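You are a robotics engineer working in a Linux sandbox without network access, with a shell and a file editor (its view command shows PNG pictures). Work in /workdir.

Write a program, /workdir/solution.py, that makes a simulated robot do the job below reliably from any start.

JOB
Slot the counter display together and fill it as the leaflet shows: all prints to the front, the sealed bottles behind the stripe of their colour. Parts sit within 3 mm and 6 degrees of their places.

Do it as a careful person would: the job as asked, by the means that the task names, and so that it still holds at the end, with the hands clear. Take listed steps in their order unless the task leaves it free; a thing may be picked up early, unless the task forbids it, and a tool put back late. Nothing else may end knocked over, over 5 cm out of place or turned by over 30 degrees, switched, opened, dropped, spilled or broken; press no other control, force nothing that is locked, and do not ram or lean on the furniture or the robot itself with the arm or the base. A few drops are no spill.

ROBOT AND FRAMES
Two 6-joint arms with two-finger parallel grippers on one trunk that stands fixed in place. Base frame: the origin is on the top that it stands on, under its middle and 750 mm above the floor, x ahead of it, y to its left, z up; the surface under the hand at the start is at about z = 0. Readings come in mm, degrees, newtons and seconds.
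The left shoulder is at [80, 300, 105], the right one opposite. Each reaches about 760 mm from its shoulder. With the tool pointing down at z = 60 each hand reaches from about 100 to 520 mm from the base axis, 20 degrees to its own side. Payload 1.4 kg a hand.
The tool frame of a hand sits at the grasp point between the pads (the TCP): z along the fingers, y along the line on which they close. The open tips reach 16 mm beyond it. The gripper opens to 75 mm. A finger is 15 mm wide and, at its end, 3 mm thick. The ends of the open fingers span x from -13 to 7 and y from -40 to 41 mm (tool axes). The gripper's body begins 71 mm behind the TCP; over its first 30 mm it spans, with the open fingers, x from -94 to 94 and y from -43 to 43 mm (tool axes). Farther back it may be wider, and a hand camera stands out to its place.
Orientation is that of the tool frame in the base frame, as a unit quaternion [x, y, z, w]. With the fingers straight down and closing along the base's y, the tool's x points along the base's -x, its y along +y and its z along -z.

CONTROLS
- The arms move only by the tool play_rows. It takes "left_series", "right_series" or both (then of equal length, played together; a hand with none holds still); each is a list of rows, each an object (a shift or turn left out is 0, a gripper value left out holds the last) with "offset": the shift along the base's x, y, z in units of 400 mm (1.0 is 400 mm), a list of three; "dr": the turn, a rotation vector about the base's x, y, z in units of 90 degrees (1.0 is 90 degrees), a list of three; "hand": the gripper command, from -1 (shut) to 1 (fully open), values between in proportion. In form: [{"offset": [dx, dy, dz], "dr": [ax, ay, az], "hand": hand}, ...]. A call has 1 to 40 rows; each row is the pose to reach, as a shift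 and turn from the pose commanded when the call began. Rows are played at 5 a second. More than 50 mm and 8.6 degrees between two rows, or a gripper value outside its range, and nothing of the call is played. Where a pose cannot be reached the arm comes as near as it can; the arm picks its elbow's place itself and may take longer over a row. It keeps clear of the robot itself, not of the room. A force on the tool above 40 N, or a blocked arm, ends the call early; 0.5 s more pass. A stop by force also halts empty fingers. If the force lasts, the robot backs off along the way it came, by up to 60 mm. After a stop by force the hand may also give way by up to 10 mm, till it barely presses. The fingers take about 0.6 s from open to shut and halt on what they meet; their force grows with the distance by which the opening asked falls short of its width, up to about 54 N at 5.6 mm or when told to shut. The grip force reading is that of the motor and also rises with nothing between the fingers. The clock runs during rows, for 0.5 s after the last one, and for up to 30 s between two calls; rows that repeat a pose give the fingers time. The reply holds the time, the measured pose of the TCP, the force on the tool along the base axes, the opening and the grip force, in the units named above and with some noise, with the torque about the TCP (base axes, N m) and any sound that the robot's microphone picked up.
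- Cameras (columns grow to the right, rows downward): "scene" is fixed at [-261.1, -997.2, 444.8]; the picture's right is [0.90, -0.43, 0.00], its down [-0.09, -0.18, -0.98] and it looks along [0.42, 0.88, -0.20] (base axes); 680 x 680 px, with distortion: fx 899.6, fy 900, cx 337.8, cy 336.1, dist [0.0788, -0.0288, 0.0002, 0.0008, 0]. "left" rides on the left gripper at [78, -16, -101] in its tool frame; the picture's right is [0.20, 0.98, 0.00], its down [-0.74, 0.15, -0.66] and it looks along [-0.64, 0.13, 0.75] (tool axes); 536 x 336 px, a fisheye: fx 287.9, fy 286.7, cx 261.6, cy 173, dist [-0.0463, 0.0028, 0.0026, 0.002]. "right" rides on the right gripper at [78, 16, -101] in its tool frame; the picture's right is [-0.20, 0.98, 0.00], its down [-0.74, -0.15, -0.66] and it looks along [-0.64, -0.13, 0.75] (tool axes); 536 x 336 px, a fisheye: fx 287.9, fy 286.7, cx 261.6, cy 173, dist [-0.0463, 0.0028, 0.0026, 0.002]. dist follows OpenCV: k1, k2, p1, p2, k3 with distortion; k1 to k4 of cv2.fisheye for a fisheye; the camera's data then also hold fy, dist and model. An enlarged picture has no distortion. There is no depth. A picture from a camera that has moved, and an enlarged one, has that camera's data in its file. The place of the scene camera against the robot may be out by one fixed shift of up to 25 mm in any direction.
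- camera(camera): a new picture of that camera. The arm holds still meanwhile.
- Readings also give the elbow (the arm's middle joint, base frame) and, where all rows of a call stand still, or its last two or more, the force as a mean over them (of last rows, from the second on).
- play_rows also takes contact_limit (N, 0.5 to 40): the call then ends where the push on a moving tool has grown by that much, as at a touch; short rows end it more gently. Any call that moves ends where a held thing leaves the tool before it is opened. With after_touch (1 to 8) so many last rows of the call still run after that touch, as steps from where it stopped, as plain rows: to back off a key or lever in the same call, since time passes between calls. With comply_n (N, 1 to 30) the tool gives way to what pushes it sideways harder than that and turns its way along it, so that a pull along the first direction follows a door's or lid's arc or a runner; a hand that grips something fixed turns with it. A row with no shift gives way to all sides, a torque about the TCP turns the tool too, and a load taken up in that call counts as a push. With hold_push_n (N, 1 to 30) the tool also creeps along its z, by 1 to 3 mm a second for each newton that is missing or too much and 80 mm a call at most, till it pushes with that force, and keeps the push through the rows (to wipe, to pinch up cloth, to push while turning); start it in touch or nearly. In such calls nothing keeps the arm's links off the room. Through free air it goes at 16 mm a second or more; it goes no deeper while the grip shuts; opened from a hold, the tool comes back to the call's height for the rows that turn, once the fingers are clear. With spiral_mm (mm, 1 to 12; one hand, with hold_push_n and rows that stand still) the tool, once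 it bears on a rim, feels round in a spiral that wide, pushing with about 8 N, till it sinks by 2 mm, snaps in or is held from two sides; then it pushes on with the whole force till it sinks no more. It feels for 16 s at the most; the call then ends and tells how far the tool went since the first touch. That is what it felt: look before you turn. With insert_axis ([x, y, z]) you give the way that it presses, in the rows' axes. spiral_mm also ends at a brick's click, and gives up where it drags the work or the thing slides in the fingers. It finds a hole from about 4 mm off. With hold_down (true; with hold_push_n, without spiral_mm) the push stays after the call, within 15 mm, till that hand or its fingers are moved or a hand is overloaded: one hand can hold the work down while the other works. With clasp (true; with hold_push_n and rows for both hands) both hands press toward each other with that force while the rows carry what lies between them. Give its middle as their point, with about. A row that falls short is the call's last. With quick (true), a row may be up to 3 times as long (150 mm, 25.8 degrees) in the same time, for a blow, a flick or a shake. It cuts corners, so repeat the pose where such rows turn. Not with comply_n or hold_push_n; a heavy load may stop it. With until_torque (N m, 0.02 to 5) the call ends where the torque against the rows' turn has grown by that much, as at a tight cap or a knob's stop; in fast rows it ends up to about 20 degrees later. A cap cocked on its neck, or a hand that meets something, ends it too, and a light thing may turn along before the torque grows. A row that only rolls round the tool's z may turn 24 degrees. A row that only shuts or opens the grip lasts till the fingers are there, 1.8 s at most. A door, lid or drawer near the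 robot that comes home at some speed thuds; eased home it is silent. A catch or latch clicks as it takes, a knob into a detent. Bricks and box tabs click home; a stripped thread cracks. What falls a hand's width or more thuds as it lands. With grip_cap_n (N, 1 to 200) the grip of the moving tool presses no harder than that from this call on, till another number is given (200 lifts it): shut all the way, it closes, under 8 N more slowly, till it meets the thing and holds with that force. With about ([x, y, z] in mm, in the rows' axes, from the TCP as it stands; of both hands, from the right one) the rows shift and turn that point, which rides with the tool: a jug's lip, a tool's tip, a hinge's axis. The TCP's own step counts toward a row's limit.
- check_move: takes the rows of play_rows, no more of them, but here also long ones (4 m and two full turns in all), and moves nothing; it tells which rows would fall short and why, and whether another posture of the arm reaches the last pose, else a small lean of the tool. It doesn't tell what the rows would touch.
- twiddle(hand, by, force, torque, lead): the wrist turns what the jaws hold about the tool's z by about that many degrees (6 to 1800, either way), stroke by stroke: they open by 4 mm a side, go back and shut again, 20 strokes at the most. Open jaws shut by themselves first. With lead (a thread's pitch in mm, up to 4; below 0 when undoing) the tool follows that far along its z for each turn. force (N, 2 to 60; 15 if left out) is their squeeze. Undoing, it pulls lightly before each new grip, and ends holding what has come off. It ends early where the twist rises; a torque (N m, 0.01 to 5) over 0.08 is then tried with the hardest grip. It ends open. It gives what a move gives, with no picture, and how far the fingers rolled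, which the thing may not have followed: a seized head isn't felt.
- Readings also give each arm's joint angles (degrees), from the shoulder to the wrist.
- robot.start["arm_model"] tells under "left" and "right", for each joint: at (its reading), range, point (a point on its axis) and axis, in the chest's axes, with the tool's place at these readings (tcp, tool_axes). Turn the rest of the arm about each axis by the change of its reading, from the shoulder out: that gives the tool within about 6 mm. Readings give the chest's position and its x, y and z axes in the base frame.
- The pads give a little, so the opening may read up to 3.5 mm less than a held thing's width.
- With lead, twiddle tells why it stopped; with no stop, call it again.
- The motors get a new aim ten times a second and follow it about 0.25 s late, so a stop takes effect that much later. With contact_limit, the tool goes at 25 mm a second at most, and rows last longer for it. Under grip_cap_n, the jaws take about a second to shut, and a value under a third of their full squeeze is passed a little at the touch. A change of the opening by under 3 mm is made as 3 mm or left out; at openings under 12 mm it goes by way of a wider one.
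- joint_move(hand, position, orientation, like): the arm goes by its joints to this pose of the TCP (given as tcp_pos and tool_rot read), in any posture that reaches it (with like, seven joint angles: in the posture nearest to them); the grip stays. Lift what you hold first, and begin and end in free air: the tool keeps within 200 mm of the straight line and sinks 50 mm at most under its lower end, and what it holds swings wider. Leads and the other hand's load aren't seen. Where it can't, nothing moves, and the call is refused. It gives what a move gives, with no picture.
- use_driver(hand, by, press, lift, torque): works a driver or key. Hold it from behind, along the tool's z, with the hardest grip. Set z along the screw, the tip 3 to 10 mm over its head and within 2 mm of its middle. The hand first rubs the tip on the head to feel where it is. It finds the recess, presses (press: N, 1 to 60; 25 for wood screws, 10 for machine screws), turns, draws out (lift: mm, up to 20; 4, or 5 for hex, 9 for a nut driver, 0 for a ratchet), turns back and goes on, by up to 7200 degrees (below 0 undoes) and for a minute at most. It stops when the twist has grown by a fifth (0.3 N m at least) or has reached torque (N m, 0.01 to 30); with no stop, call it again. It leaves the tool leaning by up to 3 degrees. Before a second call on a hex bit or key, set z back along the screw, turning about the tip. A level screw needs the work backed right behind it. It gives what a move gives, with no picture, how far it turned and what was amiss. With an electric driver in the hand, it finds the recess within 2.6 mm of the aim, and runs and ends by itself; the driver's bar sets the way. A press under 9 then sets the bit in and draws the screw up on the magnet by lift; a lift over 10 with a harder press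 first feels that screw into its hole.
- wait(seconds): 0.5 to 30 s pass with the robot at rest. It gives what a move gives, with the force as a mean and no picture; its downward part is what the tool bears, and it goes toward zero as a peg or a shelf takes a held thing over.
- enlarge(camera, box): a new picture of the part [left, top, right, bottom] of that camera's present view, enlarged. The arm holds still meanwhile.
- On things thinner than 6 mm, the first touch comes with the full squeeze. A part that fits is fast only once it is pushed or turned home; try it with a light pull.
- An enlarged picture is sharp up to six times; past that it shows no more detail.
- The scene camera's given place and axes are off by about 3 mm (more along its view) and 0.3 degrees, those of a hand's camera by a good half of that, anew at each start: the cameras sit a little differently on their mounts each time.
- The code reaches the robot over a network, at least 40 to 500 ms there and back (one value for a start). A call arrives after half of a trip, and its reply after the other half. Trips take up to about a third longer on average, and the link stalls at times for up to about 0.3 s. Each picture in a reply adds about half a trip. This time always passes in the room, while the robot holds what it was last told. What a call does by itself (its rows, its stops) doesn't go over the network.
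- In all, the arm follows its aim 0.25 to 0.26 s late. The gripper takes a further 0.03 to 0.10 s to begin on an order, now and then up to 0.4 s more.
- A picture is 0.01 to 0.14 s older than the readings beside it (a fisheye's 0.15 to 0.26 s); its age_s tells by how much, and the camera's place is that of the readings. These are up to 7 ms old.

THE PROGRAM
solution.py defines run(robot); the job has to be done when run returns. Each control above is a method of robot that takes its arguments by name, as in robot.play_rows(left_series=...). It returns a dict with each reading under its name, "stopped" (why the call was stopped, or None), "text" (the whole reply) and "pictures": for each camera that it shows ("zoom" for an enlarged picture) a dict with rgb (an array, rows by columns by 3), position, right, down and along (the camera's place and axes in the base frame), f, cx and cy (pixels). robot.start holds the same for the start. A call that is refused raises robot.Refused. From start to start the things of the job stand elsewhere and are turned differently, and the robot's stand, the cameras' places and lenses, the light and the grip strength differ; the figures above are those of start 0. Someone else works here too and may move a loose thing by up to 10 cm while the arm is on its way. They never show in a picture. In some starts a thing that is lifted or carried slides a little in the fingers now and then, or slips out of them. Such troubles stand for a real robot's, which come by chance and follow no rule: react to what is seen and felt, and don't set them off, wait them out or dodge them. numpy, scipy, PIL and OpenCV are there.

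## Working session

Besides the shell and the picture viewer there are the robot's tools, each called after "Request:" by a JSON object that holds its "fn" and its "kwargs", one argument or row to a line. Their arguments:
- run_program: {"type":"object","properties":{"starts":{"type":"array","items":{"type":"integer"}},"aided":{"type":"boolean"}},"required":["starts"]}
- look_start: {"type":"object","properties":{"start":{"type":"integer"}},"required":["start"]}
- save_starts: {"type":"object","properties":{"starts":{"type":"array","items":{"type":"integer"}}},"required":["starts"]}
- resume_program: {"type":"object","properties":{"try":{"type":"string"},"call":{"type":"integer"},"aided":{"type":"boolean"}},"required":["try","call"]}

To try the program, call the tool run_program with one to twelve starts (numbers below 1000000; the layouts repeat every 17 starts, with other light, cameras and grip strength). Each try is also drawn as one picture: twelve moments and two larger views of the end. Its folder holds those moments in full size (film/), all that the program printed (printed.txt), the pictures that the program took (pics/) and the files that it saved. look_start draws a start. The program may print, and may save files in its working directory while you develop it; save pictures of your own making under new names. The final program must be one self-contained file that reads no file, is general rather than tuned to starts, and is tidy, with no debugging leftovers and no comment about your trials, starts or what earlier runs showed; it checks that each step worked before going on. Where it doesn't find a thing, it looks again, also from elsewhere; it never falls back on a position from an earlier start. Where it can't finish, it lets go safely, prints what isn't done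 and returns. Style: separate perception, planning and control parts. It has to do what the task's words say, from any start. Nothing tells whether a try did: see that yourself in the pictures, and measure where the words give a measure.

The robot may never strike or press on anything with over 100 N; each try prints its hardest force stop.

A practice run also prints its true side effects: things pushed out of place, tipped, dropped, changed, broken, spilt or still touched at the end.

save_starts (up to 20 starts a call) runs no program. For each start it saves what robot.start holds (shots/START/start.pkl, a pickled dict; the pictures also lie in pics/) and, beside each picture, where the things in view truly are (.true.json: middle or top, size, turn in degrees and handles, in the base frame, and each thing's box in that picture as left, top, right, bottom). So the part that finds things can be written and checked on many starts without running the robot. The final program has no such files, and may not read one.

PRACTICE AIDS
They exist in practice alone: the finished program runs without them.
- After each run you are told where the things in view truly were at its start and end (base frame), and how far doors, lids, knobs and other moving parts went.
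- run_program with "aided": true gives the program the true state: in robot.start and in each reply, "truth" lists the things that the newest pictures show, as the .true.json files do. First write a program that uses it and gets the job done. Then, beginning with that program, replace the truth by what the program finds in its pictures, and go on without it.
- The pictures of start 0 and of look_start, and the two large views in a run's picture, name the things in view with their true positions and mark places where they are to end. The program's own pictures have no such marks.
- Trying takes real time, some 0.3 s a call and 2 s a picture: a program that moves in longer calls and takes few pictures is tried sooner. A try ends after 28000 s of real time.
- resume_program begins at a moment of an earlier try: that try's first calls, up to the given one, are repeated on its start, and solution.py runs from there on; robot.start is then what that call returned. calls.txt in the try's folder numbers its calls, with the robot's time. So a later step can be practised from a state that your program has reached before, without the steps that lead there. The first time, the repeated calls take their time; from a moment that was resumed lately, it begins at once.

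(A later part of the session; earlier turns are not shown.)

Request:
{"fn": "run_program", "kwargs": {
  "starts": [122,133,134,135,136,137,138,139,140,141,142,143]
}}

```text
start 122: the program ran to its end; ended at 965 s after 527 calls; force stops 0; side effects: none; picture: runs/040_start122/film.png
truly, at the start (base frame, mm): price ticket middle [234.0, 40.0, 24.0], turned -90.0 degrees; short divider middle [266.0, 40.0, 33.0], turned -90.0 degrees; short divider middle [300.0, 40.0, 33.0], turned -90.0 degrees; long divider middle [335.0, 40.0, 33.0], turned -90.0 degrees; striped front board middle [369.0, 40.0, 34.0], turned -90.0 degrees; sloped side board middle [403.0, 40.0, 51.0], turned -90.0 degrees; sloped side board middle [437.0, 40.0, 51.0], turned -90.0 degrees; tall sign board middle [474.0, 40.0, 101.0], turned -90.0 degrees; sealed lemon spray middle [367.0, 481.0, 64.0], turned -2.0 degrees; sealed mint spray middle [235.0, 486.0, 64.0], turned 48.0 degrees; sealed rose spray middle [299.0, 418.0, 64.0], turned 98.0 degrees; sealed lemon spray middle [422.0, 325.0, 60.0], turned 22.0 degrees; sealed mint spray middle [365.0, 415.0, 64.0], turned -162.0 degrees; sealed rose spray middle [301.0, 484.0, 64.0], turned -112.0 degrees; dust cap middle [395.0, -248.0, 112.0], turned 40.0 degrees; black spray button middle [395.0, -248.0, 113.0], slid to -0.0 (shut 0.0, open 6.0)
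truly, at the end (base frame, mm): price ticket middle [223.0, 241.0, 28.0], turned -90.0 degrees; short divider middle [293.0, 217.0, 37.0], turned 0.0 degrees; short divider middle [293.0, 263.0, 37.0], turned 0.0 degrees; long divider middle [293.0, 240.0, 37.0], turned -90.0 degrees; striped front board middle [248.0, 240.0, 38.0], turned -90.0 degrees; sloped side board middle [293.0, 308.0, 55.0], turned 0.0 degrees; sloped side board middle [293.0, 172.0, 55.0], turned 0.0 degrees; tall sign board middle [338.0, 240.0, 105.0], turned -90.0 degrees; sealed lemon spray middle [315.0, 285.0, 80.0], turned -1.0 degrees; sealed mint spray middle [272.0, 240.0, 80.0], turned 0.0 degrees; sealed rose spray middle [270.0, 195.0, 80.0], turned 0.0 degrees; sealed lemon spray middle [272.0, 285.0, 80.0], turned 0.0 degrees; sealed mint spray middle [315.0, 240.0, 80.0], turned 179.0 degrees; sealed rose spray middle [316.0, 195.0, 80.0], turned -179.0 degrees; dust cap middle [395.0, -248.0, 112.0], turned 40.0 degrees; black spray button middle [395.0, -248.0, 113.0], slid to -0.0 (shut 0.0, open 6.0)
truly, parts that move: black spray button slides from 0 (shut) to 6 (open) mm: -0 at the start, -0 to -0 on the way, -0 at the end; white spray button slides from 0 (shut) to 6 (open) mm: -0 at the start, -0 to -0 on the way, -0 at the end
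The display is put together and filled.

start 133: the program ran to its end; ended at 1203 s after 621 calls; force stops 0; side effects: none; picture: runs/040_start133/film.png
truly, at the start (base frame, mm): price ticket middle [234.0, 40.0, 24.0], turned -90.0 degrees; short divider middle [266.0, 40.0, 33.0], turned -90.0 degrees; short divider middle [300.0, 40.0, 33.0], turned -90.0 degrees; long divider middle [335.0, 40.0, 33.0], turned -90.0 degrees; striped front board middle [369.0, 40.0, 34.0], turned -90.0 degrees; sloped side board middle [403.0, 40.0, 51.0], turned -90.0 degrees; sloped side board middle [437.0, 40.0, 51.0], turned -90.0 degrees; tall sign board middle [474.0, 40.0, 101.0], turned -90.0 degrees; sealed lemon spray middle [431.0, 462.0, 64.0], turned -9.0 degrees; sealed mint spray middle [301.0, 484.0, 64.0], turned 41.0 degrees; sealed rose spray middle [355.0, 408.0, 64.0], turned 91.0 degrees; sealed lemon spray middle [290.0, 419.0, 64.0], turned 141.0 degrees; sealed mint spray middle [416.0, 339.0, 60.0], turned -77.0 degrees; sealed rose spray middle [366.0, 473.0, 64.0], turned -119.0 degrees; dust cap middle [395.0, -248.0, 112.0], turned 40.0 degrees; black spray button middle [395.0, -248.0, 113.0], slid to -0.0 (shut 0.0, open 6.0)
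truly, at the end (base frame, mm): price ticket middle [223.0, 240.0, 28.0], turned -90.0 degrees; short divider middle [293.0, 217.0, 37.0], turned 0.0 degrees; short divider middle [293.0, 263.0, 37.0], turned 0.0 degrees; long divider middle [293.0, 240.0, 37.0], turned -90.0 degrees; striped front board middle [247.0, 240.0, 38.0], turned -90.0 degrees; sloped side board middle [293.0, 309.0, 55.0], turned 0.0 degrees; sloped side board middle [293.0, 172.0, 55.0], turned 0.0 degrees; tall sign board middle [340.0, 240.0, 105.0], turned -90.0 degrees; sealed lemon spray middle [272.0, 284.0, 80.0], turned -1.0 degrees; sealed mint spray middle [270.0, 240.0, 80.0], turned 0.0 degrees; sealed rose spray middle [272.0, 193.0, 80.0], turned 0.0 degrees; sealed lemon spray middle [316.0, 284.0, 80.0], turned 179.0 degrees; sealed mint spray middle [316.0, 239.0, 80.0], turned -1.0 degrees; sealed rose spray middle [316.0, 195.0, 80.0], turned 179.0 degrees; dust cap middle [395.0, -248.0, 112.0], turned 40.0 degrees; black spray button middle [395.0, -248.0, 113.0], slid to -0.0 (shut 0.0, open 6.0)
truly, parts that move: black spray button slides from 0 (shut) to 6 (open) mm: -0 at the start, -0 to -0 on the way, -0 at the end; white spray button slides from 0 (shut) to 6 (open) mm: -0 at the start, -0 to -0 on the way, -0 at the end
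The display is put together and filled.

start 134: the program ran to its end; ended at 905 s after 502 calls; force stops 0; side effects: none; picture: runs/040_start134/film.png
truly, at the start (base frame, mm): price ticket middle [234.0, 40.0, 24.0], turned -90.0 degrees; short divider middle [266.0, 40.0, 33.0], turned -90.0 degrees; short divider middle [300.0, 40.0, 33.0], turned -90.0 degrees; long divider middle [335.0, 40.0, 33.0], turned -90.0 degrees; striped front board middle [369.0, 40.0, 34.0], turned -90.0 degrees; sloped side board middle [403.0, 40.0, 51.0], turned -90.0 degrees; sloped side board middle [437.0, 40.0, 51.0], turned -90.0 degrees; tall sign board middle [474.0, 40.0, 101.0], turned -90.0 degrees; sealed lemon spray middle [431.0, 494.0, 64.0], turned 4.0 degrees; sealed mint spray middle [300.0, 485.0, 64.0], turned 54.0 degrees; sealed rose spray middle [370.0, 424.0, 64.0], turned 104.0 degrees; sealed lemon spray middle [453.0, 335.0, 60.0], turned -35.0 degrees; sealed mint spray middle [436.0, 428.0, 64.0], turned -156.0 degrees; sealed rose spray middle [366.0, 489.0, 64.0], turned -106.0 degrees; dust cap middle [395.0, -248.0, 112.0], turned 40.0 degrees; black spray button middle [395.0, -248.0, 113.0], slid to -0.0 (shut 0.0, open 6.0)
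truly, at the end (base frame, mm): price ticket middle [223.0, 240.0, 28.0], turned -90.0 degrees; short divider middle [293.0, 217.0, 37.0], turned 0.0 degrees; short divider middle [292.0, 263.0, 37.0], turned 0.0 degrees; long divider middle [293.0, 240.0, 37.0], turned -90.0 degrees; striped front board middle [247.0, 240.0, 38.0], turned -90.0 degrees; sloped side board middle [293.0, 308.0, 55.0], turned 0.0 degrees; sloped side board middle [293.0, 172.0, 55.0], turned 0.0 degrees; tall sign board middle [338.0, 240.0, 105.0], turned -90.0 degrees; sealed lemon spray middle [270.0, 284.0, 80.0], turned -1.0 degrees; sealed mint spray middle [270.0, 241.0, 80.0], turned -1.0 degrees; sealed rose spray middle [272.0, 195.0, 80.0], turned 0.0 degrees; sealed lemon spray middle [314.0, 285.0, 80.0], turned -1.0 degrees; sealed mint spray middle [314.0, 240.0, 80.0], turned 180.0 degrees; sealed rose spray middle [316.0, 194.0, 80.0], turned -180.0 degrees; dust cap middle [395.0, -248.0, 112.0], turned 40.0 degrees; black spray button middle [395.0, -248.0, 113.0], slid to -0.0 (shut 0.0, open 6.0)
truly, parts that move: black spray button slides from 0 (shut) to 6 (open) mm: -0 at the start, -0 to -0 on the way, -0 at the end; white spray button slides from 0 (shut) to 6 (open) mm: -0 at the start, -0 to -0 on the way, -0 at the end
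The display is put together and filled.

start 135: the program ran to its end; ended at 923 s after 522 calls; force stops 0; side effects: none; picture: runs/040_start135/film.png
truly, at the start (base frame, mm): price ticket middle [234.0, 40.0, 24.0], turned -90.0 degrees; short divider middle [266.0, 40.0, 33.0], turned -90.0 degrees; short divider middle [300.0, 40.0, 33.0], turned -90.0 degrees; long divider middle [335.0, 40.0, 33.0], turned -90.0 degrees; striped front board middle [369.0, 40.0, 34.0], turned -90.0 degrees; sloped side board middle [403.0, 40.0, 51.0], turned -90.0 degrees; sloped side board middle [437.0, 40.0, 51.0], turned -90.0 degrees; tall sign board middle [474.0, 40.0, 101.0], turned -90.0 degrees; sealed lemon spray middle [384.0, 482.0, 64.0], turned 0.0 degrees; sealed mint spray middle [252.0, 482.0, 64.0], turned 50.0 degrees; sealed rose spray middle [318.0, 416.0, 64.0], turned 100.0 degrees; sealed lemon spray middle [430.0, 334.0, 60.0], turned 18.0 degrees; sealed mint spray middle [463.0, 453.0, 60.0], turned 174.0 degrees; sealed rose spray middle [318.0, 482.0, 64.0], turned -110.0 degrees; dust cap middle [395.0, -248.0, 112.0], turned 40.0 degrees; black spray button middle [395.0, -248.0, 113.0], slid to -0.0 (shut 0.0, open 6.0)
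truly, at the end (base frame, mm): price ticket middle [221.0, 240.0, 28.0], turned -90.0 degrees; short divider middle [293.0, 217.0, 37.0], turned 0.0 degrees; short divider middle [293.0, 262.0, 37.0], turned 0.0 degrees; long divider middle [293.0, 240.0, 37.0], turned -90.0 degrees; striped front board middle [248.0, 240.0, 38.0], turned -90.0 degrees; sloped side board middle [293.0, 308.0, 55.0], turned 0.0 degrees; sloped side board middle [293.0, 172.0, 55.0], turned 0.0 degrees; tall sign board middle [337.0, 240.0, 105.0], turned -90.0 degrees; sealed lemon spray middle [270.0, 285.0, 80.0], turned -1.0 degrees; sealed mint spray middle [315.0, 240.0, 80.0], turned -1.0 degrees; sealed rose spray middle [270.0, 195.0, 80.0], turned -180.0 degrees; sealed lemon spray middle [315.0, 284.0, 80.0], turned -1.0 degrees; sealed mint spray middle [271.0, 239.0, 80.0], turned 180.0 degrees; sealed rose spray middle [316.0, 195.0, 80.0], turned -179.0 degrees; display base middle [283.0, 240.0, 26.0], turned -90.0 degrees; spray bottle middle [472.0, -277.0, 48.0], turned -70.0 degrees
truly, parts that move: black spray button slides from 0 (shut) to 6 (open) mm: -0 at the start, -0 to -0 on the way, -0 at the end; white spray button slides from 0 (shut) to 6 (open) mm: -0 at the start, -0 to -0 on the way, -0 at the end
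The display is put together and filled.

start 136: the program ran to its end; ended at 983 s after 540 calls; force stops 0; side effects: none; picture: runs/040_start136/film.png
truly, at the start (base frame, mm): price ticket middle [234.0, 40.0, 24.0], turned -90.0 degrees; short divider middle [266.0, 40.0, 33.0], turned -90.0 degrees; short divider middle [300.0, 40.0, 33.0], turned -90.0 degrees; long divider middle [335.0, 40.0, 33.0], turned -90.0 degrees; striped front board middle [369.0, 40.0, 34.0], turned -90.0 degrees; sloped side board middle [403.0, 40.0, 51.0], turned -90.0 degrees; sloped side board middle [437.0, 40.0, 51.0], turned -90.0 degrees; tall sign board middle [474.0, 40.0, 101.0], turned -90.0 degrees; sealed lemon spray middle [402.0, 499.0, 64.0], turned 8.0 degrees; sealed mint spray middle [271.0, 480.0, 64.0], turned 58.0 degrees; sealed rose spray middle [346.0, 425.0, 64.0], turned 108.0 degrees; sealed lemon spray middle [281.0, 415.0, 64.0], turned 158.0 degrees; sealed mint spray middle [411.0, 434.0, 64.0], turned -152.0 degrees; sealed rose spray middle [337.0, 490.0, 64.0], turned -102.0 degrees; dust cap middle [395.0, -248.0, 112.0], turned 40.0 degrees; black spray button middle [395.0, -248.0, 113.0], slid to -0.0 (shut 0.0, open 6.0)
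truly, at the end (base frame, mm): price ticket middle [221.0, 240.0, 28.0], turned -90.0 degrees; short divider middle [293.0, 217.0, 37.0], turned 0.0 degrees; short divider middle [293.0, 262.0, 37.0], turned 0.0 degrees; long divider middle [293.0, 239.0, 37.0], turned -90.0 degrees; striped front board middle [247.0, 240.0, 38.0], turned -90.0 degrees; sloped side board middle [293.0, 309.0, 55.0], turned 0.0 degrees; sloped side board middle [294.0, 172.0, 55.0], turned 0.0 degrees; tall sign board middle [338.0, 240.0, 105.0], turned -90.0 degrees; sealed lemon spray middle [271.0, 285.0, 80.0], turned 0.0 degrees; sealed mint spray middle [271.0, 240.0, 80.0], turned 0.0 degrees; sealed rose spray middle [316.0, 196.0, 80.0], turned 1.0 degrees; sealed lemon spray middle [314.0, 284.0, 80.0], turned 179.0 degrees; sealed mint spray middle [314.0, 241.0, 80.0], turned 180.0 degrees; sealed rose spray middle [272.0, 196.0, 80.0], turned -180.0 degrees; dust cap middle [395.0, -248.0, 112.0], turned 40.0 degrees; black spray button middle [395.0, -248.0, 113.0], slid to -0.0 (shut 0.0, open 6.0)
truly, parts that move: black spray button slides from 0 (shut) to 6 (open) mm: -0 at the start, -0 to -0 on the way, -0 at the end
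The display is put together and filled.

start 137: the program ran to its end; ended at 1012 s after 573 calls; force stops 0; side effects: none; picture: runs/040_start137/film.png
truly, at the start (base frame, mm): price ticket middle [234.0, 40.0, 24.0], turned -90.0 degrees; short divider middle [266.0, 40.0, 33.0], turned -90.0 degrees; short divider middle [300.0, 40.0, 33.0], turned -90.0 degrees; long divider middle [335.0, 40.0, 33.0], turned -90.0 degrees; striped front board middle [369.0, 40.0, 34.0], turned -90.0 degrees; sloped side board middle [403.0, 40.0, 51.0], turned -90.0 degrees; sloped side board middle [437.0, 40.0, 51.0], turned -90.0 degrees; tall sign board middle [474.0, 40.0, 101.0], turned -90.0 degrees; sealed lemon spray middle [413.0, 478.0, 64.0], turned -5.0 degrees; sealed mint spray middle [282.0, 489.0, 64.0], turned 45.0 degrees; sealed rose spray middle [396.0, 405.0, 64.0], turned 89.0 degrees; sealed lemon spray middle [322.0, 411.0, 64.0], turned -25.0 degrees; sealed mint spray middle [411.0, 326.0, 60.0], turned 114.0 degrees; sealed rose spray middle [348.0, 483.0, 64.0], turned -115.0 degrees; dust cap middle [395.0, -248.0, 112.0], turned 40.0 degrees; black spray button middle [395.0, -248.0, 113.0], slid to -0.0 (shut 0.0, open 6.0)
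truly, at the end (base frame, mm): price ticket middle [223.0, 240.0, 28.0], turned -90.0 degrees; short divider middle [293.0, 217.0, 37.0], turned 0.0 degrees; short divider middle [293.0, 262.0, 37.0], turned 0.0 degrees; long divider middle [293.0, 240.0, 37.0], turned -90.0 degrees; striped front board middle [248.0, 240.0, 38.0], turned -90.0 degrees; sloped side board middle [293.0, 308.0, 55.0], turned 0.0 degrees; sloped side board middle [293.0, 172.0, 55.0], turned 0.0 degrees; tall sign board middle [339.0, 240.0, 105.0], turned -90.0 degrees; sealed lemon spray middle [272.0, 285.0, 80.0], turned -1.0 degrees; sealed mint spray middle [315.0, 240.0, 80.0], turned 0.0 degrees; sealed rose spray middle [270.0, 195.0, 80.0], turned 0.0 degrees; sealed lemon spray middle [315.0, 286.0, 80.0], turned -1.0 degrees; sealed mint spray middle [272.0, 240.0, 80.0], turned 180.0 degrees; sealed rose spray middle [316.0, 195.0, 80.0], turned -180.0 degrees; dust cap middle [395.0, -248.0, 112.0], turned 40.0 degrees; black spray button middle [395.0, -248.0, 113.0], slid to -0.0 (shut 0.0, open 6.0)
truly, parts that move: black spray button slides from 0 (shut) to 6 (open) mm: -0 at the start, -0 to -0 on the way, -0 at the end
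The display is put together and filled.

start 138: the program ran to its end; ended at 1111 s after 522 calls; force stops 0; side effects: none; picture: runs/040_start138/film.png
truly, at the start (base frame, mm): price ticket middle [234.0, 90.0, 24.0], turned -90.0 degrees; short divider middle [266.0, 90.0, 33.0], turned -90.0 degrees; short divider middle [300.0, 90.0, 33.0], turned -90.0 degrees; long divider middle [335.0, 90.0, 33.0], turned -90.0 degrees; striped front board middle [369.0, 90.0, 34.0], turned -90.0 degrees; sloped side board middle [403.0, 90.0, 51.0], turned -90.0 degrees; sloped side board middle [437.0, 90.0, 51.0], turned -90.0 degrees; tall sign board middle [474.0, 90.0, 101.0], turned -90.0 degrees; sealed lemon spray middle [355.0, 531.0, 64.0], turned 8.0 degrees; sealed mint spray middle [225.0, 512.0, 64.0], turned 58.0 degrees; sealed rose spray middle [300.0, 457.0, 64.0], turned 108.0 degrees; sealed lemon spray middle [234.0, 447.0, 64.0], turned 158.0 degrees; sealed mint spray middle [459.0, 425.0, 60.0], turned 144.0 degrees; sealed rose spray middle [290.0, 522.0, 64.0], turned -102.0 degrees; dust cap middle [395.0, -198.0, 112.0], turned 40.0 degrees; black spray button middle [395.0, -198.0, 113.0], slid to -0.0 (shut 0.0, open 6.0)
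truly, at the end (base frame, mm): price ticket middle [223.0, 290.0, 28.0], turned -90.0 degrees; short divider middle [292.0, 267.0, 37.0], turned 0.0 degrees; short divider middle [293.0, 312.0, 37.0], turned 0.0 degrees; long divider middle [293.0, 290.0, 37.0], turned -90.0 degrees; striped front board middle [247.0, 291.0, 38.0], turned -90.0 degrees; sloped side board middle [293.0, 358.0, 55.0], turned 0.0 degrees; sloped side board middle [293.0, 222.0, 55.0], turned 0.0 degrees; tall sign board middle [340.0, 290.0, 105.0], turned -90.0 degrees; sealed lemon spray middle [314.0, 334.0, 80.0], turned -1.0 degrees; sealed mint spray middle [314.0, 288.0, 80.0], turned 0.0 degrees; sealed rose spray middle [270.0, 245.0, 80.0], turned 0.0 degrees; sealed lemon spray middle [272.0, 335.0, 80.0], turned 179.0 degrees; sealed mint spray middle [269.0, 290.0, 80.0], turned 180.0 degrees; sealed rose spray middle [314.0, 244.0, 80.0], turned -179.0 degrees; dust cap middle [395.0, -198.0, 112.0], turned 40.0 degrees; black spray button middle [395.0, -198.0, 113.0], slid to -0.0 (shut 0.0, open 6.0)
truly, parts that move: black spray button slides from 0 (shut) to 6 (open) mm: -0 at the start, -0 to -0 on the way, -0 at the end
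The display is put together and filled.

start 139: the program ran to its end; ended at 974 s after 543 calls; force stops 0; side effects: none; picture: runs/040_start139/film.png
truly, at the start (base frame, mm): price ticket middle [234.0, 40.0, 24.0], turned -90.0 degrees; short divider middle [266.0, 40.0, 33.0], turned -90.0 degrees; short divider middle [300.0, 40.0, 33.0], turned -90.0 degrees; long divider middle [335.0, 40.0, 33.0], turned -90.0 degrees; striped front board middle [369.0, 40.0, 34.0], turned -90.0 degrees; sloped side board middle [403.0, 40.0, 51.0], turned -90.0 degrees; sloped side board middle [437.0, 40.0, 51.0], turned -90.0 degrees; tall sign board middle [474.0, 40.0, 101.0], turned -90.0 degrees; sealed lemon spray middle [367.0, 481.0, 64.0], turned -2.0 degrees; sealed mint spray middle [235.0, 486.0, 64.0], turned 48.0 degrees; sealed rose spray middle [299.0, 418.0, 64.0], turned 98.0 degrees; sealed lemon spray middle [422.0, 325.0, 60.0], turned 22.0 degrees; sealed mint spray middle [365.0, 415.0, 64.0], turned -162.0 degrees; sealed rose spray middle [301.0, 484.0, 64.0], turned -112.0 degrees; dust cap middle [395.0, -248.0, 112.0], turned 40.0 degrees; black spray button middle [395.0, -248.0, 113.0], slid to -0.0 (shut 0.0, open 6.0)
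truly, at the end (base frame, mm): price ticket middle [223.0, 240.0, 28.0], turned -90.0 degrees; short divider middle [293.0, 217.0, 37.0], turned 0.0 degrees; short divider middle [293.0, 262.0, 37.0], turned 0.0 degrees; long divider middle [293.0, 240.0, 37.0], turned -90.0 degrees; striped front board middle [247.0, 240.0, 38.0], turned -90.0 degrees; sloped side board middle [293.0, 308.0, 55.0], turned 0.0 degrees; sloped side board middle [293.0, 172.0, 55.0], turned 0.0 degrees; tall sign board middle [339.0, 240.0, 105.0], turned -90.0 degrees; sealed lemon spray middle [271.0, 285.0, 80.0], turned -1.0 degrees; sealed mint spray middle [272.0, 239.0, 80.0], turned 0.0 degrees; sealed rose spray middle [272.0, 195.0, 80.0], turned 0.0 degrees; sealed lemon spray middle [316.0, 285.0, 80.0], turned -1.0 degrees; sealed mint spray middle [314.0, 238.0, 80.0], turned 179.0 degrees; sealed rose spray middle [315.0, 195.0, 80.0], turned -180.0 degrees; dust cap middle [395.0, -248.0, 112.0], turned 40.0 degrees; black spray button middle [395.0, -248.0, 113.0], slid to -0.0 (shut 0.0, open 6.0)
truly, parts that move: black spray button slides from 0 (shut) to 6 (open) mm: -0 at the start, -0 to -0 on the way, -0 at the end
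The display is put together and filled.

start 140: the program ran to its end; ended at 1027 s after 533 calls; force stops 0; side effects: none; picture: runs/040_start140/film.png
truly, at the start (base frame, mm): price ticket middle [234.0, 90.0, 24.0], turned -90.0 degrees; short divider middle [266.0, 90.0, 33.0], turned -90.0 degrees; short divider middle [300.0, 90.0, 33.0], turned -90.0 degrees; long divider middle [335.0, 90.0, 33.0], turned -90.0 degrees; striped front board middle [369.0, 90.0, 34.0], turned -90.0 degrees; sloped side board middle [403.0, 90.0, 51.0], turned -90.0 degrees; sloped side board middle [437.0, 90.0, 51.0], turned -90.0 degrees; tall sign board middle [474.0, 90.0, 101.0], turned -90.0 degrees; sealed lemon spray middle [398.0, 518.0, 64.0], turned 0.0 degrees; sealed mint spray middle [266.0, 518.0, 64.0], turned 50.0 degrees; sealed rose spray middle [382.0, 439.0, 64.0], turned 167.0 degrees; sealed lemon spray middle [266.0, 452.0, 64.0], turned 150.0 degrees; sealed mint spray middle [457.0, 459.0, 60.0], turned 95.0 degrees; sealed rose spray middle [332.0, 518.0, 64.0], turned -110.0 degrees; dust cap middle [395.0, -198.0, 112.0], turned 40.0 degrees; black spray button middle [395.0, -198.0, 113.0], slid to -0.0 (shut 0.0, open 6.0)
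truly, at the end (base frame, mm): price ticket middle [223.0, 291.0, 28.0], turned -90.0 degrees; short divider middle [293.0, 268.0, 37.0], turned 0.0 degrees; short divider middle [292.0, 312.0, 37.0], turned 0.0 degrees; long divider middle [293.0, 290.0, 37.0], turned -90.0 degrees; striped front board middle [247.0, 290.0, 38.0], turned -90.0 degrees; sloped side board middle [293.0, 358.0, 55.0], turned 0.0 degrees; sloped side board middle [293.0, 222.0, 55.0], turned 0.0 degrees; tall sign board middle [338.0, 290.0, 105.0], turned -90.0 degrees; sealed lemon spray middle [270.0, 334.0, 80.0], turned -1.0 degrees; sealed mint spray middle [315.0, 290.0, 80.0], turned 0.0 degrees; sealed rose spray middle [269.0, 246.0, 80.0], turned -180.0 degrees; sealed lemon spray middle [314.0, 335.0, 80.0], turned 180.0 degrees; sealed mint spray middle [272.0, 289.0, 80.0], turned -1.0 degrees; sealed rose spray middle [316.0, 245.0, 80.0], turned 180.0 degrees; dust cap middle [395.0, -198.0, 112.0], turned 40.0 degrees; white spray button middle [472.0, -227.0, 113.0], slid to -0.0 (shut 0.0, open 6.0)
truly, parts that move: black spray button slides from 0 (shut) to 6 (open) mm: -0 at the start, -0 to -0 on the way, -0 at the end; pink spray button slides from 0 (shut) to 6 (open) mm: -0 at the start, -0 to -0 on the way, -0 at the end; white spray button slides from 0 (shut) to 6 (open) mm: -0 at the start, -0 to -0 on the way, -0 at the end
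The display is put together and filled.

start 141: the program ran to its end; ended at 919 s after 533 calls; force stops 0; side effects: none; picture: runs/040_start141/film.png
truly, at the start (base frame, mm): price ticket middle [234.0, 40.0, 24.0], turned -90.0 degrees; short divider middle [266.0, 40.0, 33.0], turned -90.0 degrees; short divider middle [300.0, 40.0, 33.0], turned -90.0 degrees; long divider middle [335.0, 40.0, 33.0], turned -90.0 degrees; striped front board middle [369.0, 40.0, 34.0], turned -90.0 degrees; sloped side board middle [403.0, 40.0, 51.0], turned -90.0 degrees; sloped side board middle [437.0, 40.0, 51.0], turned -90.0 degrees; tall sign board middle [474.0, 40.0, 101.0], turned -90.0 degrees; sealed lemon spray middle [409.0, 480.0, 64.0], turned 3.0 degrees; sealed mint spray middle [277.0, 473.0, 64.0], turned 53.0 degrees; sealed rose spray middle [448.0, 326.0, 60.0], turned -154.0 degrees; sealed lemon spray middle [281.0, 407.0, 64.0], turned 153.0 degrees; sealed mint spray middle [413.0, 414.0, 64.0], turned -157.0 degrees; sealed rose spray middle [343.0, 477.0, 64.0], turned -107.0 degrees; dust cap middle [395.0, -248.0, 112.0], turned 40.0 degrees; black spray button middle [395.0, -248.0, 113.0], slid to -0.0 (shut 0.0, open 6.0)
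truly, at the end (base frame, mm): price ticket middle [223.0, 240.0, 28.0], turned -90.0 degrees; short divider middle [293.0, 218.0, 37.0], turned 0.0 degrees; short divider middle [293.0, 263.0, 37.0], turned 0.0 degrees; long divider middle [293.0, 240.0, 37.0], turned -90.0 degrees; striped front board middle [248.0, 240.0, 38.0], turned -90.0 degrees; sloped side board middle [293.0, 308.0, 55.0], turned 0.0 degrees; sloped side board middle [294.0, 172.0, 55.0], turned 0.0 degrees; tall sign board middle [340.0, 240.0, 105.0], turned -90.0 degrees; sealed lemon spray middle [271.0, 285.0, 80.0], turned -1.0 degrees; sealed mint spray middle [272.0, 241.0, 80.0], turned 0.0 degrees; sealed rose spray middle [272.0, 196.0, 80.0], turned -180.0 degrees; sealed lemon spray middle [315.0, 286.0, 80.0], turned 179.0 degrees; sealed mint spray middle [314.0, 240.0, 80.0], turned 179.0 degrees; sealed rose spray middle [316.0, 195.0, 80.0], turned -179.0 degrees; dust cap middle [395.0, -248.0, 112.0], turned 40.0 degrees; white spray button middle [472.0, -277.0, 113.0], slid to -0.0 (shut 0.0, open 6.0)
truly, parts that move: black spray button slides from 0 (shut) to 6 (open) mm: -0 at the start, -0 to -0 on the way, -0 at the end; white spray button slides from 0 (shut) to 6 (open) mm: -0 at the start, -0 to -0 on the way, -0 at the end
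The display is put together and filled.

start 142: the program ran to its end; ended at 924 s after 532 calls; force stops 0; side effects: none; picture: runs/040_start142/film.png
truly, at the start (base frame, mm): price ticket middle [234.0, 40.0, 24.0], turned -90.0 degrees; short divider middle [266.0, 40.0, 33.0], turned -90.0 degrees; short divider middle [300.0, 40.0, 33.0], turned -90.0 degrees; long divider middle [335.0, 40.0, 33.0], turned -90.0 degrees; striped front board middle [369.0, 40.0, 34.0], turned -90.0 degrees; sloped side board middle [403.0, 40.0, 51.0], turned -90.0 degrees; sloped side board middle [437.0, 40.0, 51.0], turned -90.0 degrees; tall sign board middle [474.0, 40.0, 101.0], turned -90.0 degrees; sealed lemon spray middle [406.0, 504.0, 64.0], turned 18.0 degrees; sealed mint spray middle [280.0, 464.0, 64.0], turned 68.0 degrees; sealed rose spray middle [363.0, 421.0, 64.0], turned 118.0 degrees; sealed lemon spray middle [300.0, 401.0, 64.0], turned 168.0 degrees; sealed mint spray middle [426.0, 441.0, 64.0], turned -142.0 degrees; sealed rose spray middle [343.0, 484.0, 64.0], turned -92.0 degrees; dust cap middle [395.0, -248.0, 112.0], turned 40.0 degrees; black spray button middle [395.0, -248.0, 113.0], slid to -0.0 (shut 0.0, open 6.0)
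truly, at the end (base frame, mm): price ticket middle [221.0, 240.0, 28.0], turned -90.0 degrees; short divider middle [293.0, 217.0, 37.0], turned 0.0 degrees; short divider middle [293.0, 263.0, 37.0], turned 0.0 degrees; long divider middle [293.0, 240.0, 37.0], turned -90.0 degrees; striped front board middle [248.0, 240.0, 38.0], turned -90.0 degrees; sloped side board middle [294.0, 308.0, 55.0], turned 0.0 degrees; sloped side board middle [293.0, 172.0, 55.0], turned 0.0 degrees; tall sign board middle [339.0, 240.0, 105.0], turned -90.0 degrees; sealed lemon spray middle [271.0, 285.0, 80.0], turned 0.0 degrees; sealed mint spray middle [272.0, 240.0, 80.0], turned 0.0 degrees; sealed rose spray middle [271.0, 195.0, 80.0], turned 0.0 degrees; sealed lemon spray middle [314.0, 285.0, 80.0], turned 179.0 degrees; sealed mint spray middle [315.0, 239.0, 80.0], turned -180.0 degrees; sealed rose spray middle [316.0, 195.0, 80.0], turned 179.0 degrees; dust cap middle [395.0, -248.0, 112.0], turned 40.0 degrees; sprayer middle [395.0, -248.0, 56.0], turned 40.0 degrees
truly, parts that move: black spray button slides from 0 (shut) to 6 (open) mm: -0 at the start, -0 to -0 on the way, -0 at the end
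The display is put together and filled.

start 143: the program ran to its end; ended at 956 s after 539 calls; force stops 0; side effects: none; picture: runs/040_start143/film.png
truly, at the start (base frame, mm): price ticket middle [234.0, 40.0, 24.0], turned -90.0 degrees; short divider middle [266.0, 40.0, 33.0], turned -90.0 degrees; short divider middle [300.0, 40.0, 33.0], turned -90.0 degrees; long divider middle [335.0, 40.0, 33.0], turned -90.0 degrees; striped front board middle [369.0, 40.0, 34.0], turned -90.0 degrees; sloped side board middle [403.0, 40.0, 51.0], turned -90.0 degrees; sloped side board middle [437.0, 40.0, 51.0], turned -90.0 degrees; tall sign board middle [474.0, 40.0, 101.0], turned -90.0 degrees; sealed lemon spray middle [369.0, 497.0, 64.0], turned 6.0 degrees; sealed mint spray middle [238.0, 484.0, 64.0], turned 56.0 degrees; sealed rose spray middle [441.0, 331.0, 60.0], turned 147.0 degrees; sealed lemon spray middle [276.0, 409.0, 64.0], turned 37.0 degrees; sealed mint spray middle [376.0, 432.0, 64.0], turned -154.0 degrees; sealed rose spray middle [303.0, 490.0, 64.0], turned -104.0 degrees; dust cap middle [395.0, -248.0, 112.0], turned 40.0 degrees; black spray button middle [395.0, -248.0, 113.0], slid to -0.0 (shut 0.0, open 6.0)
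truly, at the end (base frame, mm): price ticket middle [223.0, 239.0, 28.0], turned -90.0 degrees; short divider middle [293.0, 218.0, 37.0], turned 0.0 degrees; short divider middle [293.0, 263.0, 37.0], turned 0.0 degrees; long divider middle [294.0, 240.0, 37.0], turned -90.0 degrees; striped front board middle [248.0, 240.0, 38.0], turned -90.0 degrees; sloped side board middle [293.0, 308.0, 55.0], turned 0.0 degrees; sloped side board middle [293.0, 172.0, 55.0], turned 0.0 degrees; tall sign board middle [340.0, 240.0, 105.0], turned -90.0 degrees; sealed lemon spray middle [271.0, 285.0, 80.0], turned 0.0 degrees; sealed mint spray middle [272.0, 240.0, 80.0], turned 0.0 degrees; sealed rose spray middle [316.0, 195.0, 80.0], turned -180.0 degrees; sealed lemon spray middle [315.0, 287.0, 80.0], turned -1.0 degrees; sealed mint spray middle [317.0, 240.0, 80.0], turned 180.0 degrees; sealed rose spray middle [271.0, 195.0, 80.0], turned -180.0 degrees; dust cap middle [395.0, -248.0, 112.0], turned 40.0 degrees; black spray button middle [395.0, -248.0, 113.0], slid to -0.0 (shut 0.0, open 6.0)
truly, parts that move: black spray button slides from 0 (shut) to 6 (open) mm: -0 at the start, -0 to -0 on the way, -0 at the end; white spray button slides from 0 (shut) to 6 (open) mm: -0 at the start, -0 to -0 on the way, -0 at the end
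The display is put together and filled.
```

```bash
cd /workdir; cmp solution.py bak/final_039.py && cmp solution.py runs/040_start143/solution.py && echo "tested file is in place"; grep -n "open(\|truth\|pickle\|imread\|imwrite" solution.py; ls runs/040_start143/film | tail -n 4; python3 - <<'E'
import cv2,numpy as np,glob
ims=[]
for s in [122,133]+list(range(134,144)):
    f=sorted(glob.glob('runs/040_start%d/pics/*.png'%s))[-1]
    im=cv2.resize(cv2.imread(f),(400,400),interpolation=cv2.INTER_CUBIC)
    im=(255*(im/255)**.7).astype(np.uint8); cv2.putText(im,str(s),(5,20),0,.7,(0,255,255),2); ims.append(im)
cv2.imwrite('v/a.png',np.vstack([np.hstack(ims[i:i+4]) for i in (0,4,8)]))
ims=[]
for s in [122,133]+list(range(134,144)):
    im=cv2.imread('runs/040_start%d/film.png'%s)[400:600,1020:1220]
    fs=sorted(glob.glob('runs/040_start%d/film/*'%s))
    im=cv2.imread(fs[-1]); h,w=im.shape[:2]
    im=cv2.resize(im,(400,int(400*h/w)),interpolation=cv2.INTER_AREA); c=np.zeros((400,400,3),np.uint8); c[:im.shape[0]]=im[:400]
    c=(255*(c/255)**.7).astype(np.uint8); cv2.putText(c,str(s),(5,20),0,.7,(0,255,255),2); ims.append(c)
cv2.imwrite('v/b.png',np.vstack([np.hstack(ims[i:i+4]) for i in (0,4,8)]))
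E
```

```text
tested file is in place
08_500s.png
09_616s.png
10_866s.png
11_956s.png
```

View /workdir/v/a.png

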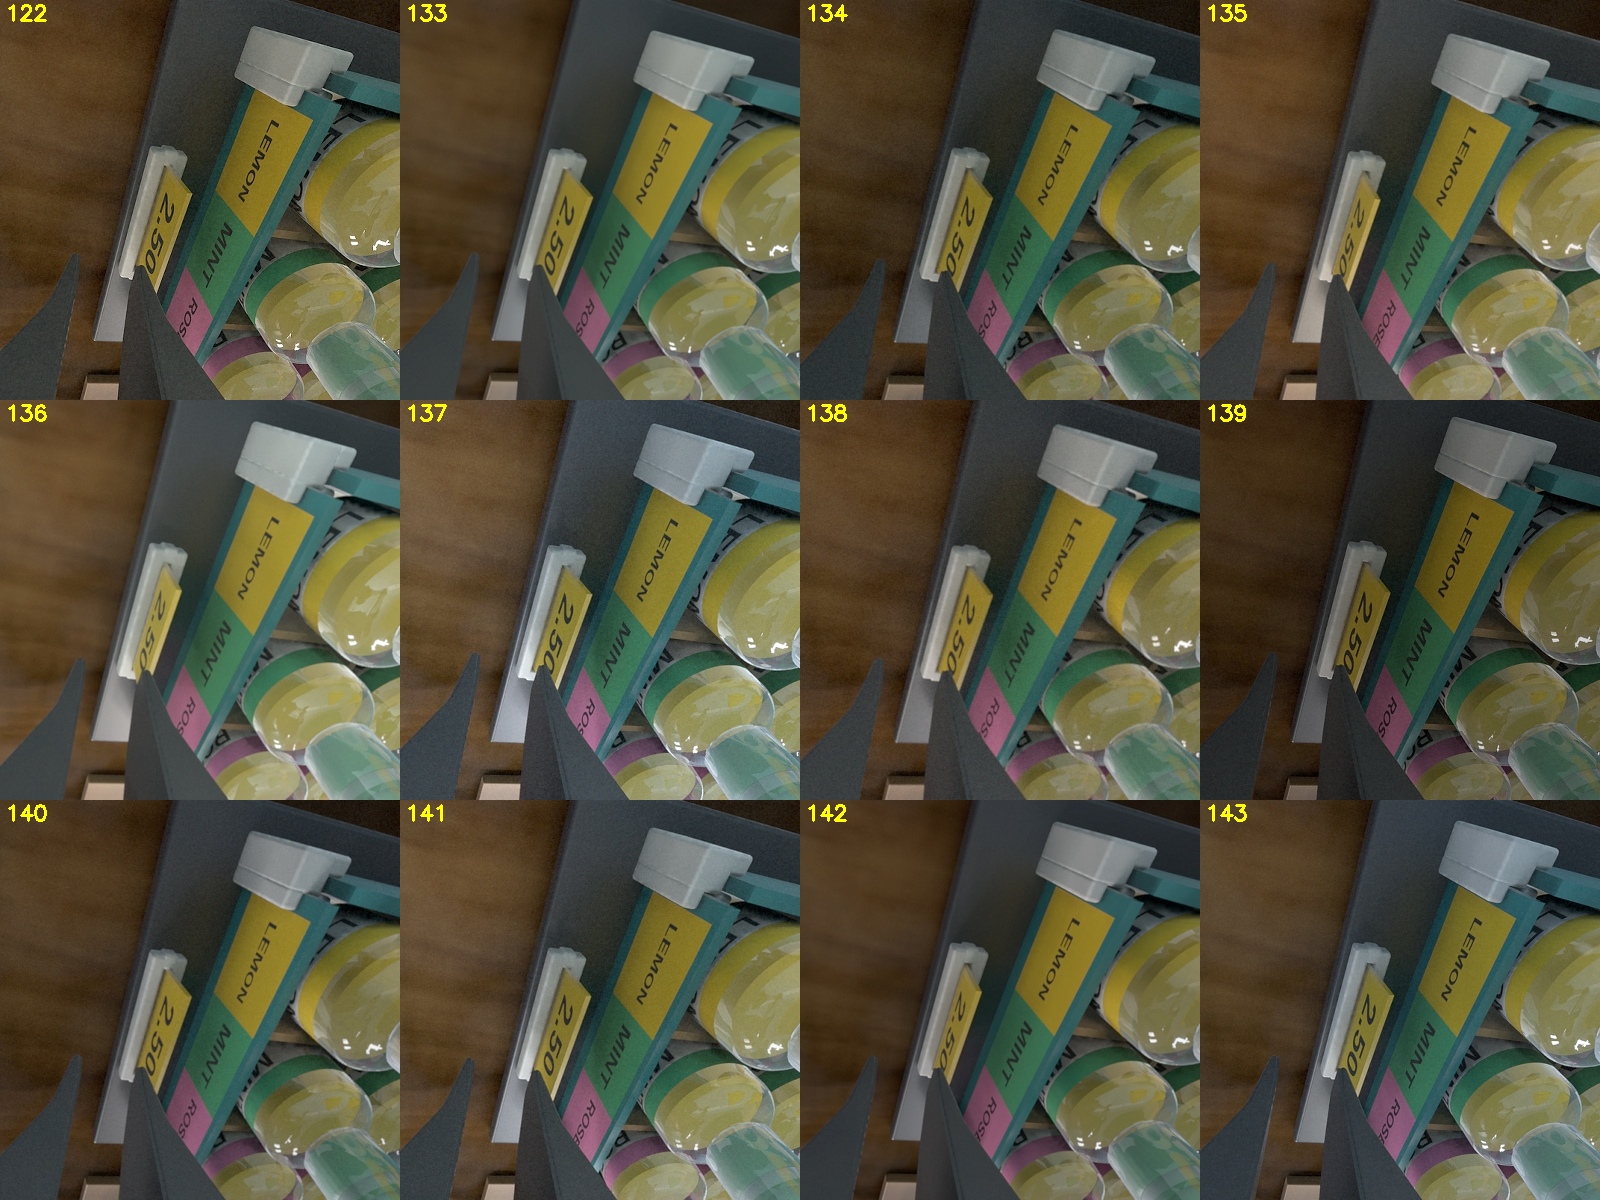

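View /workdir/v/b.png

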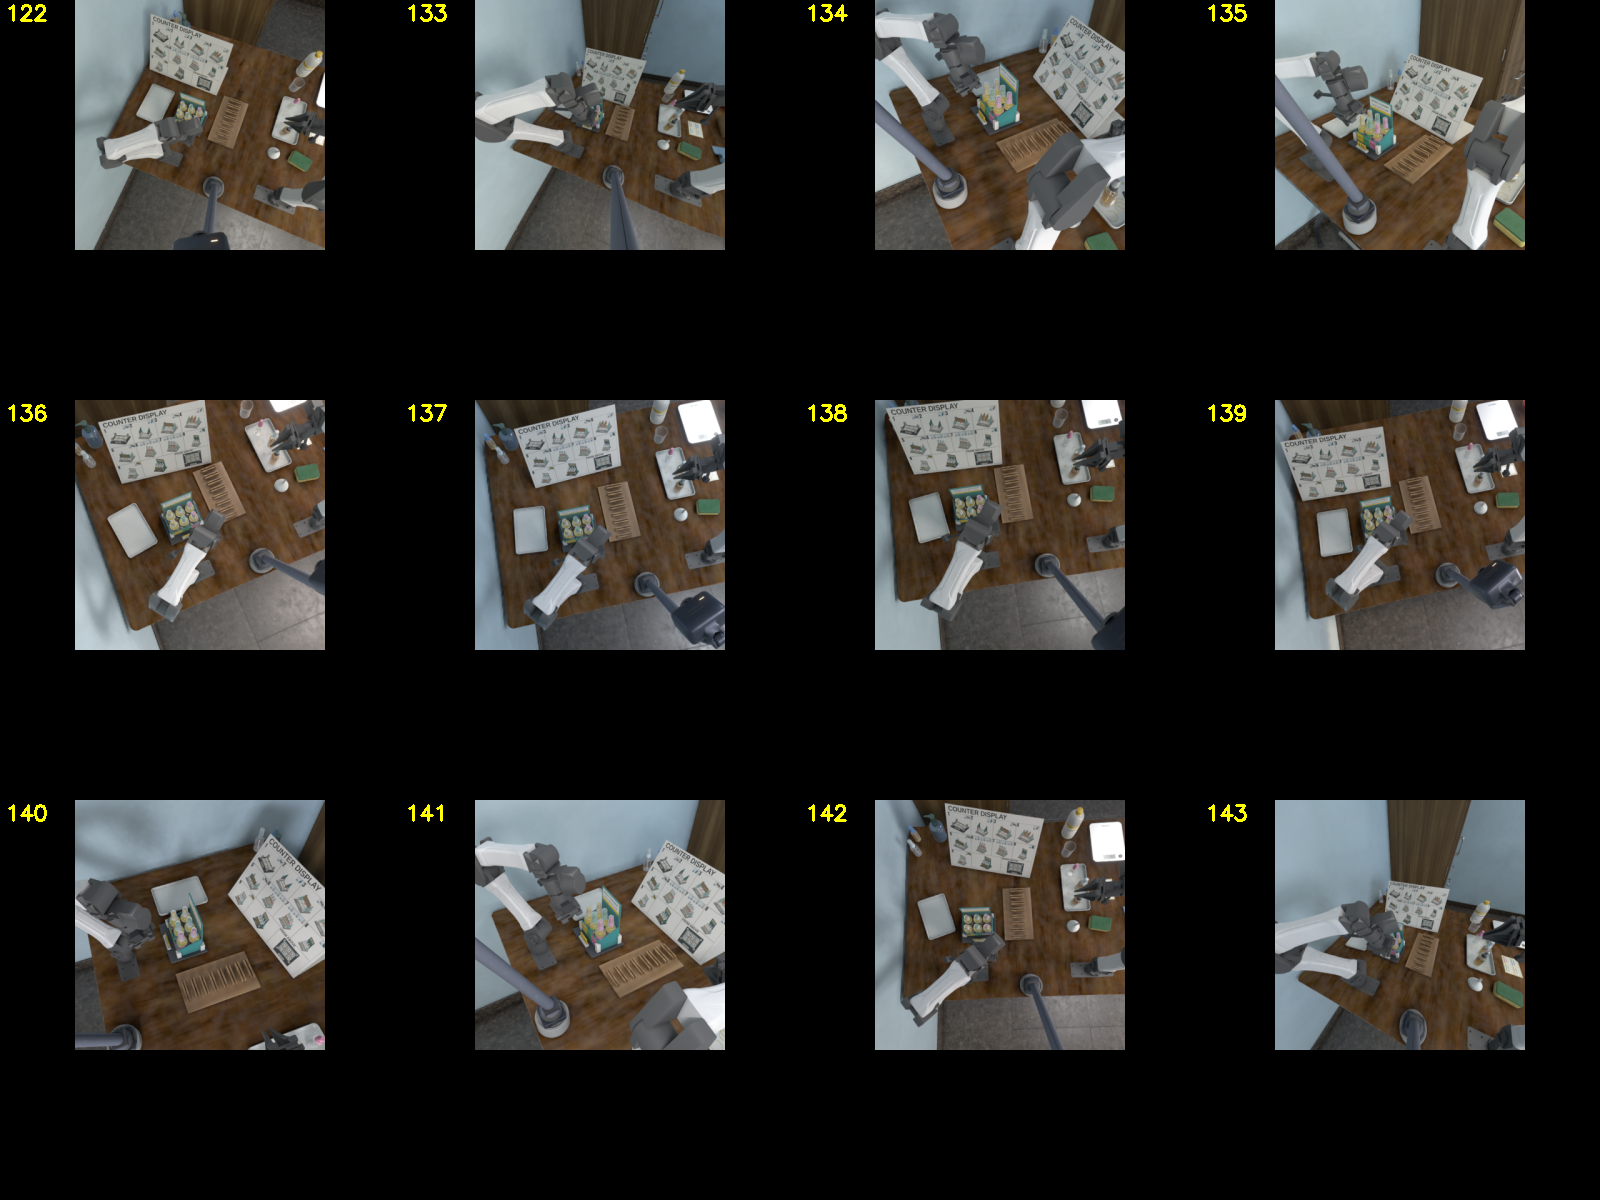

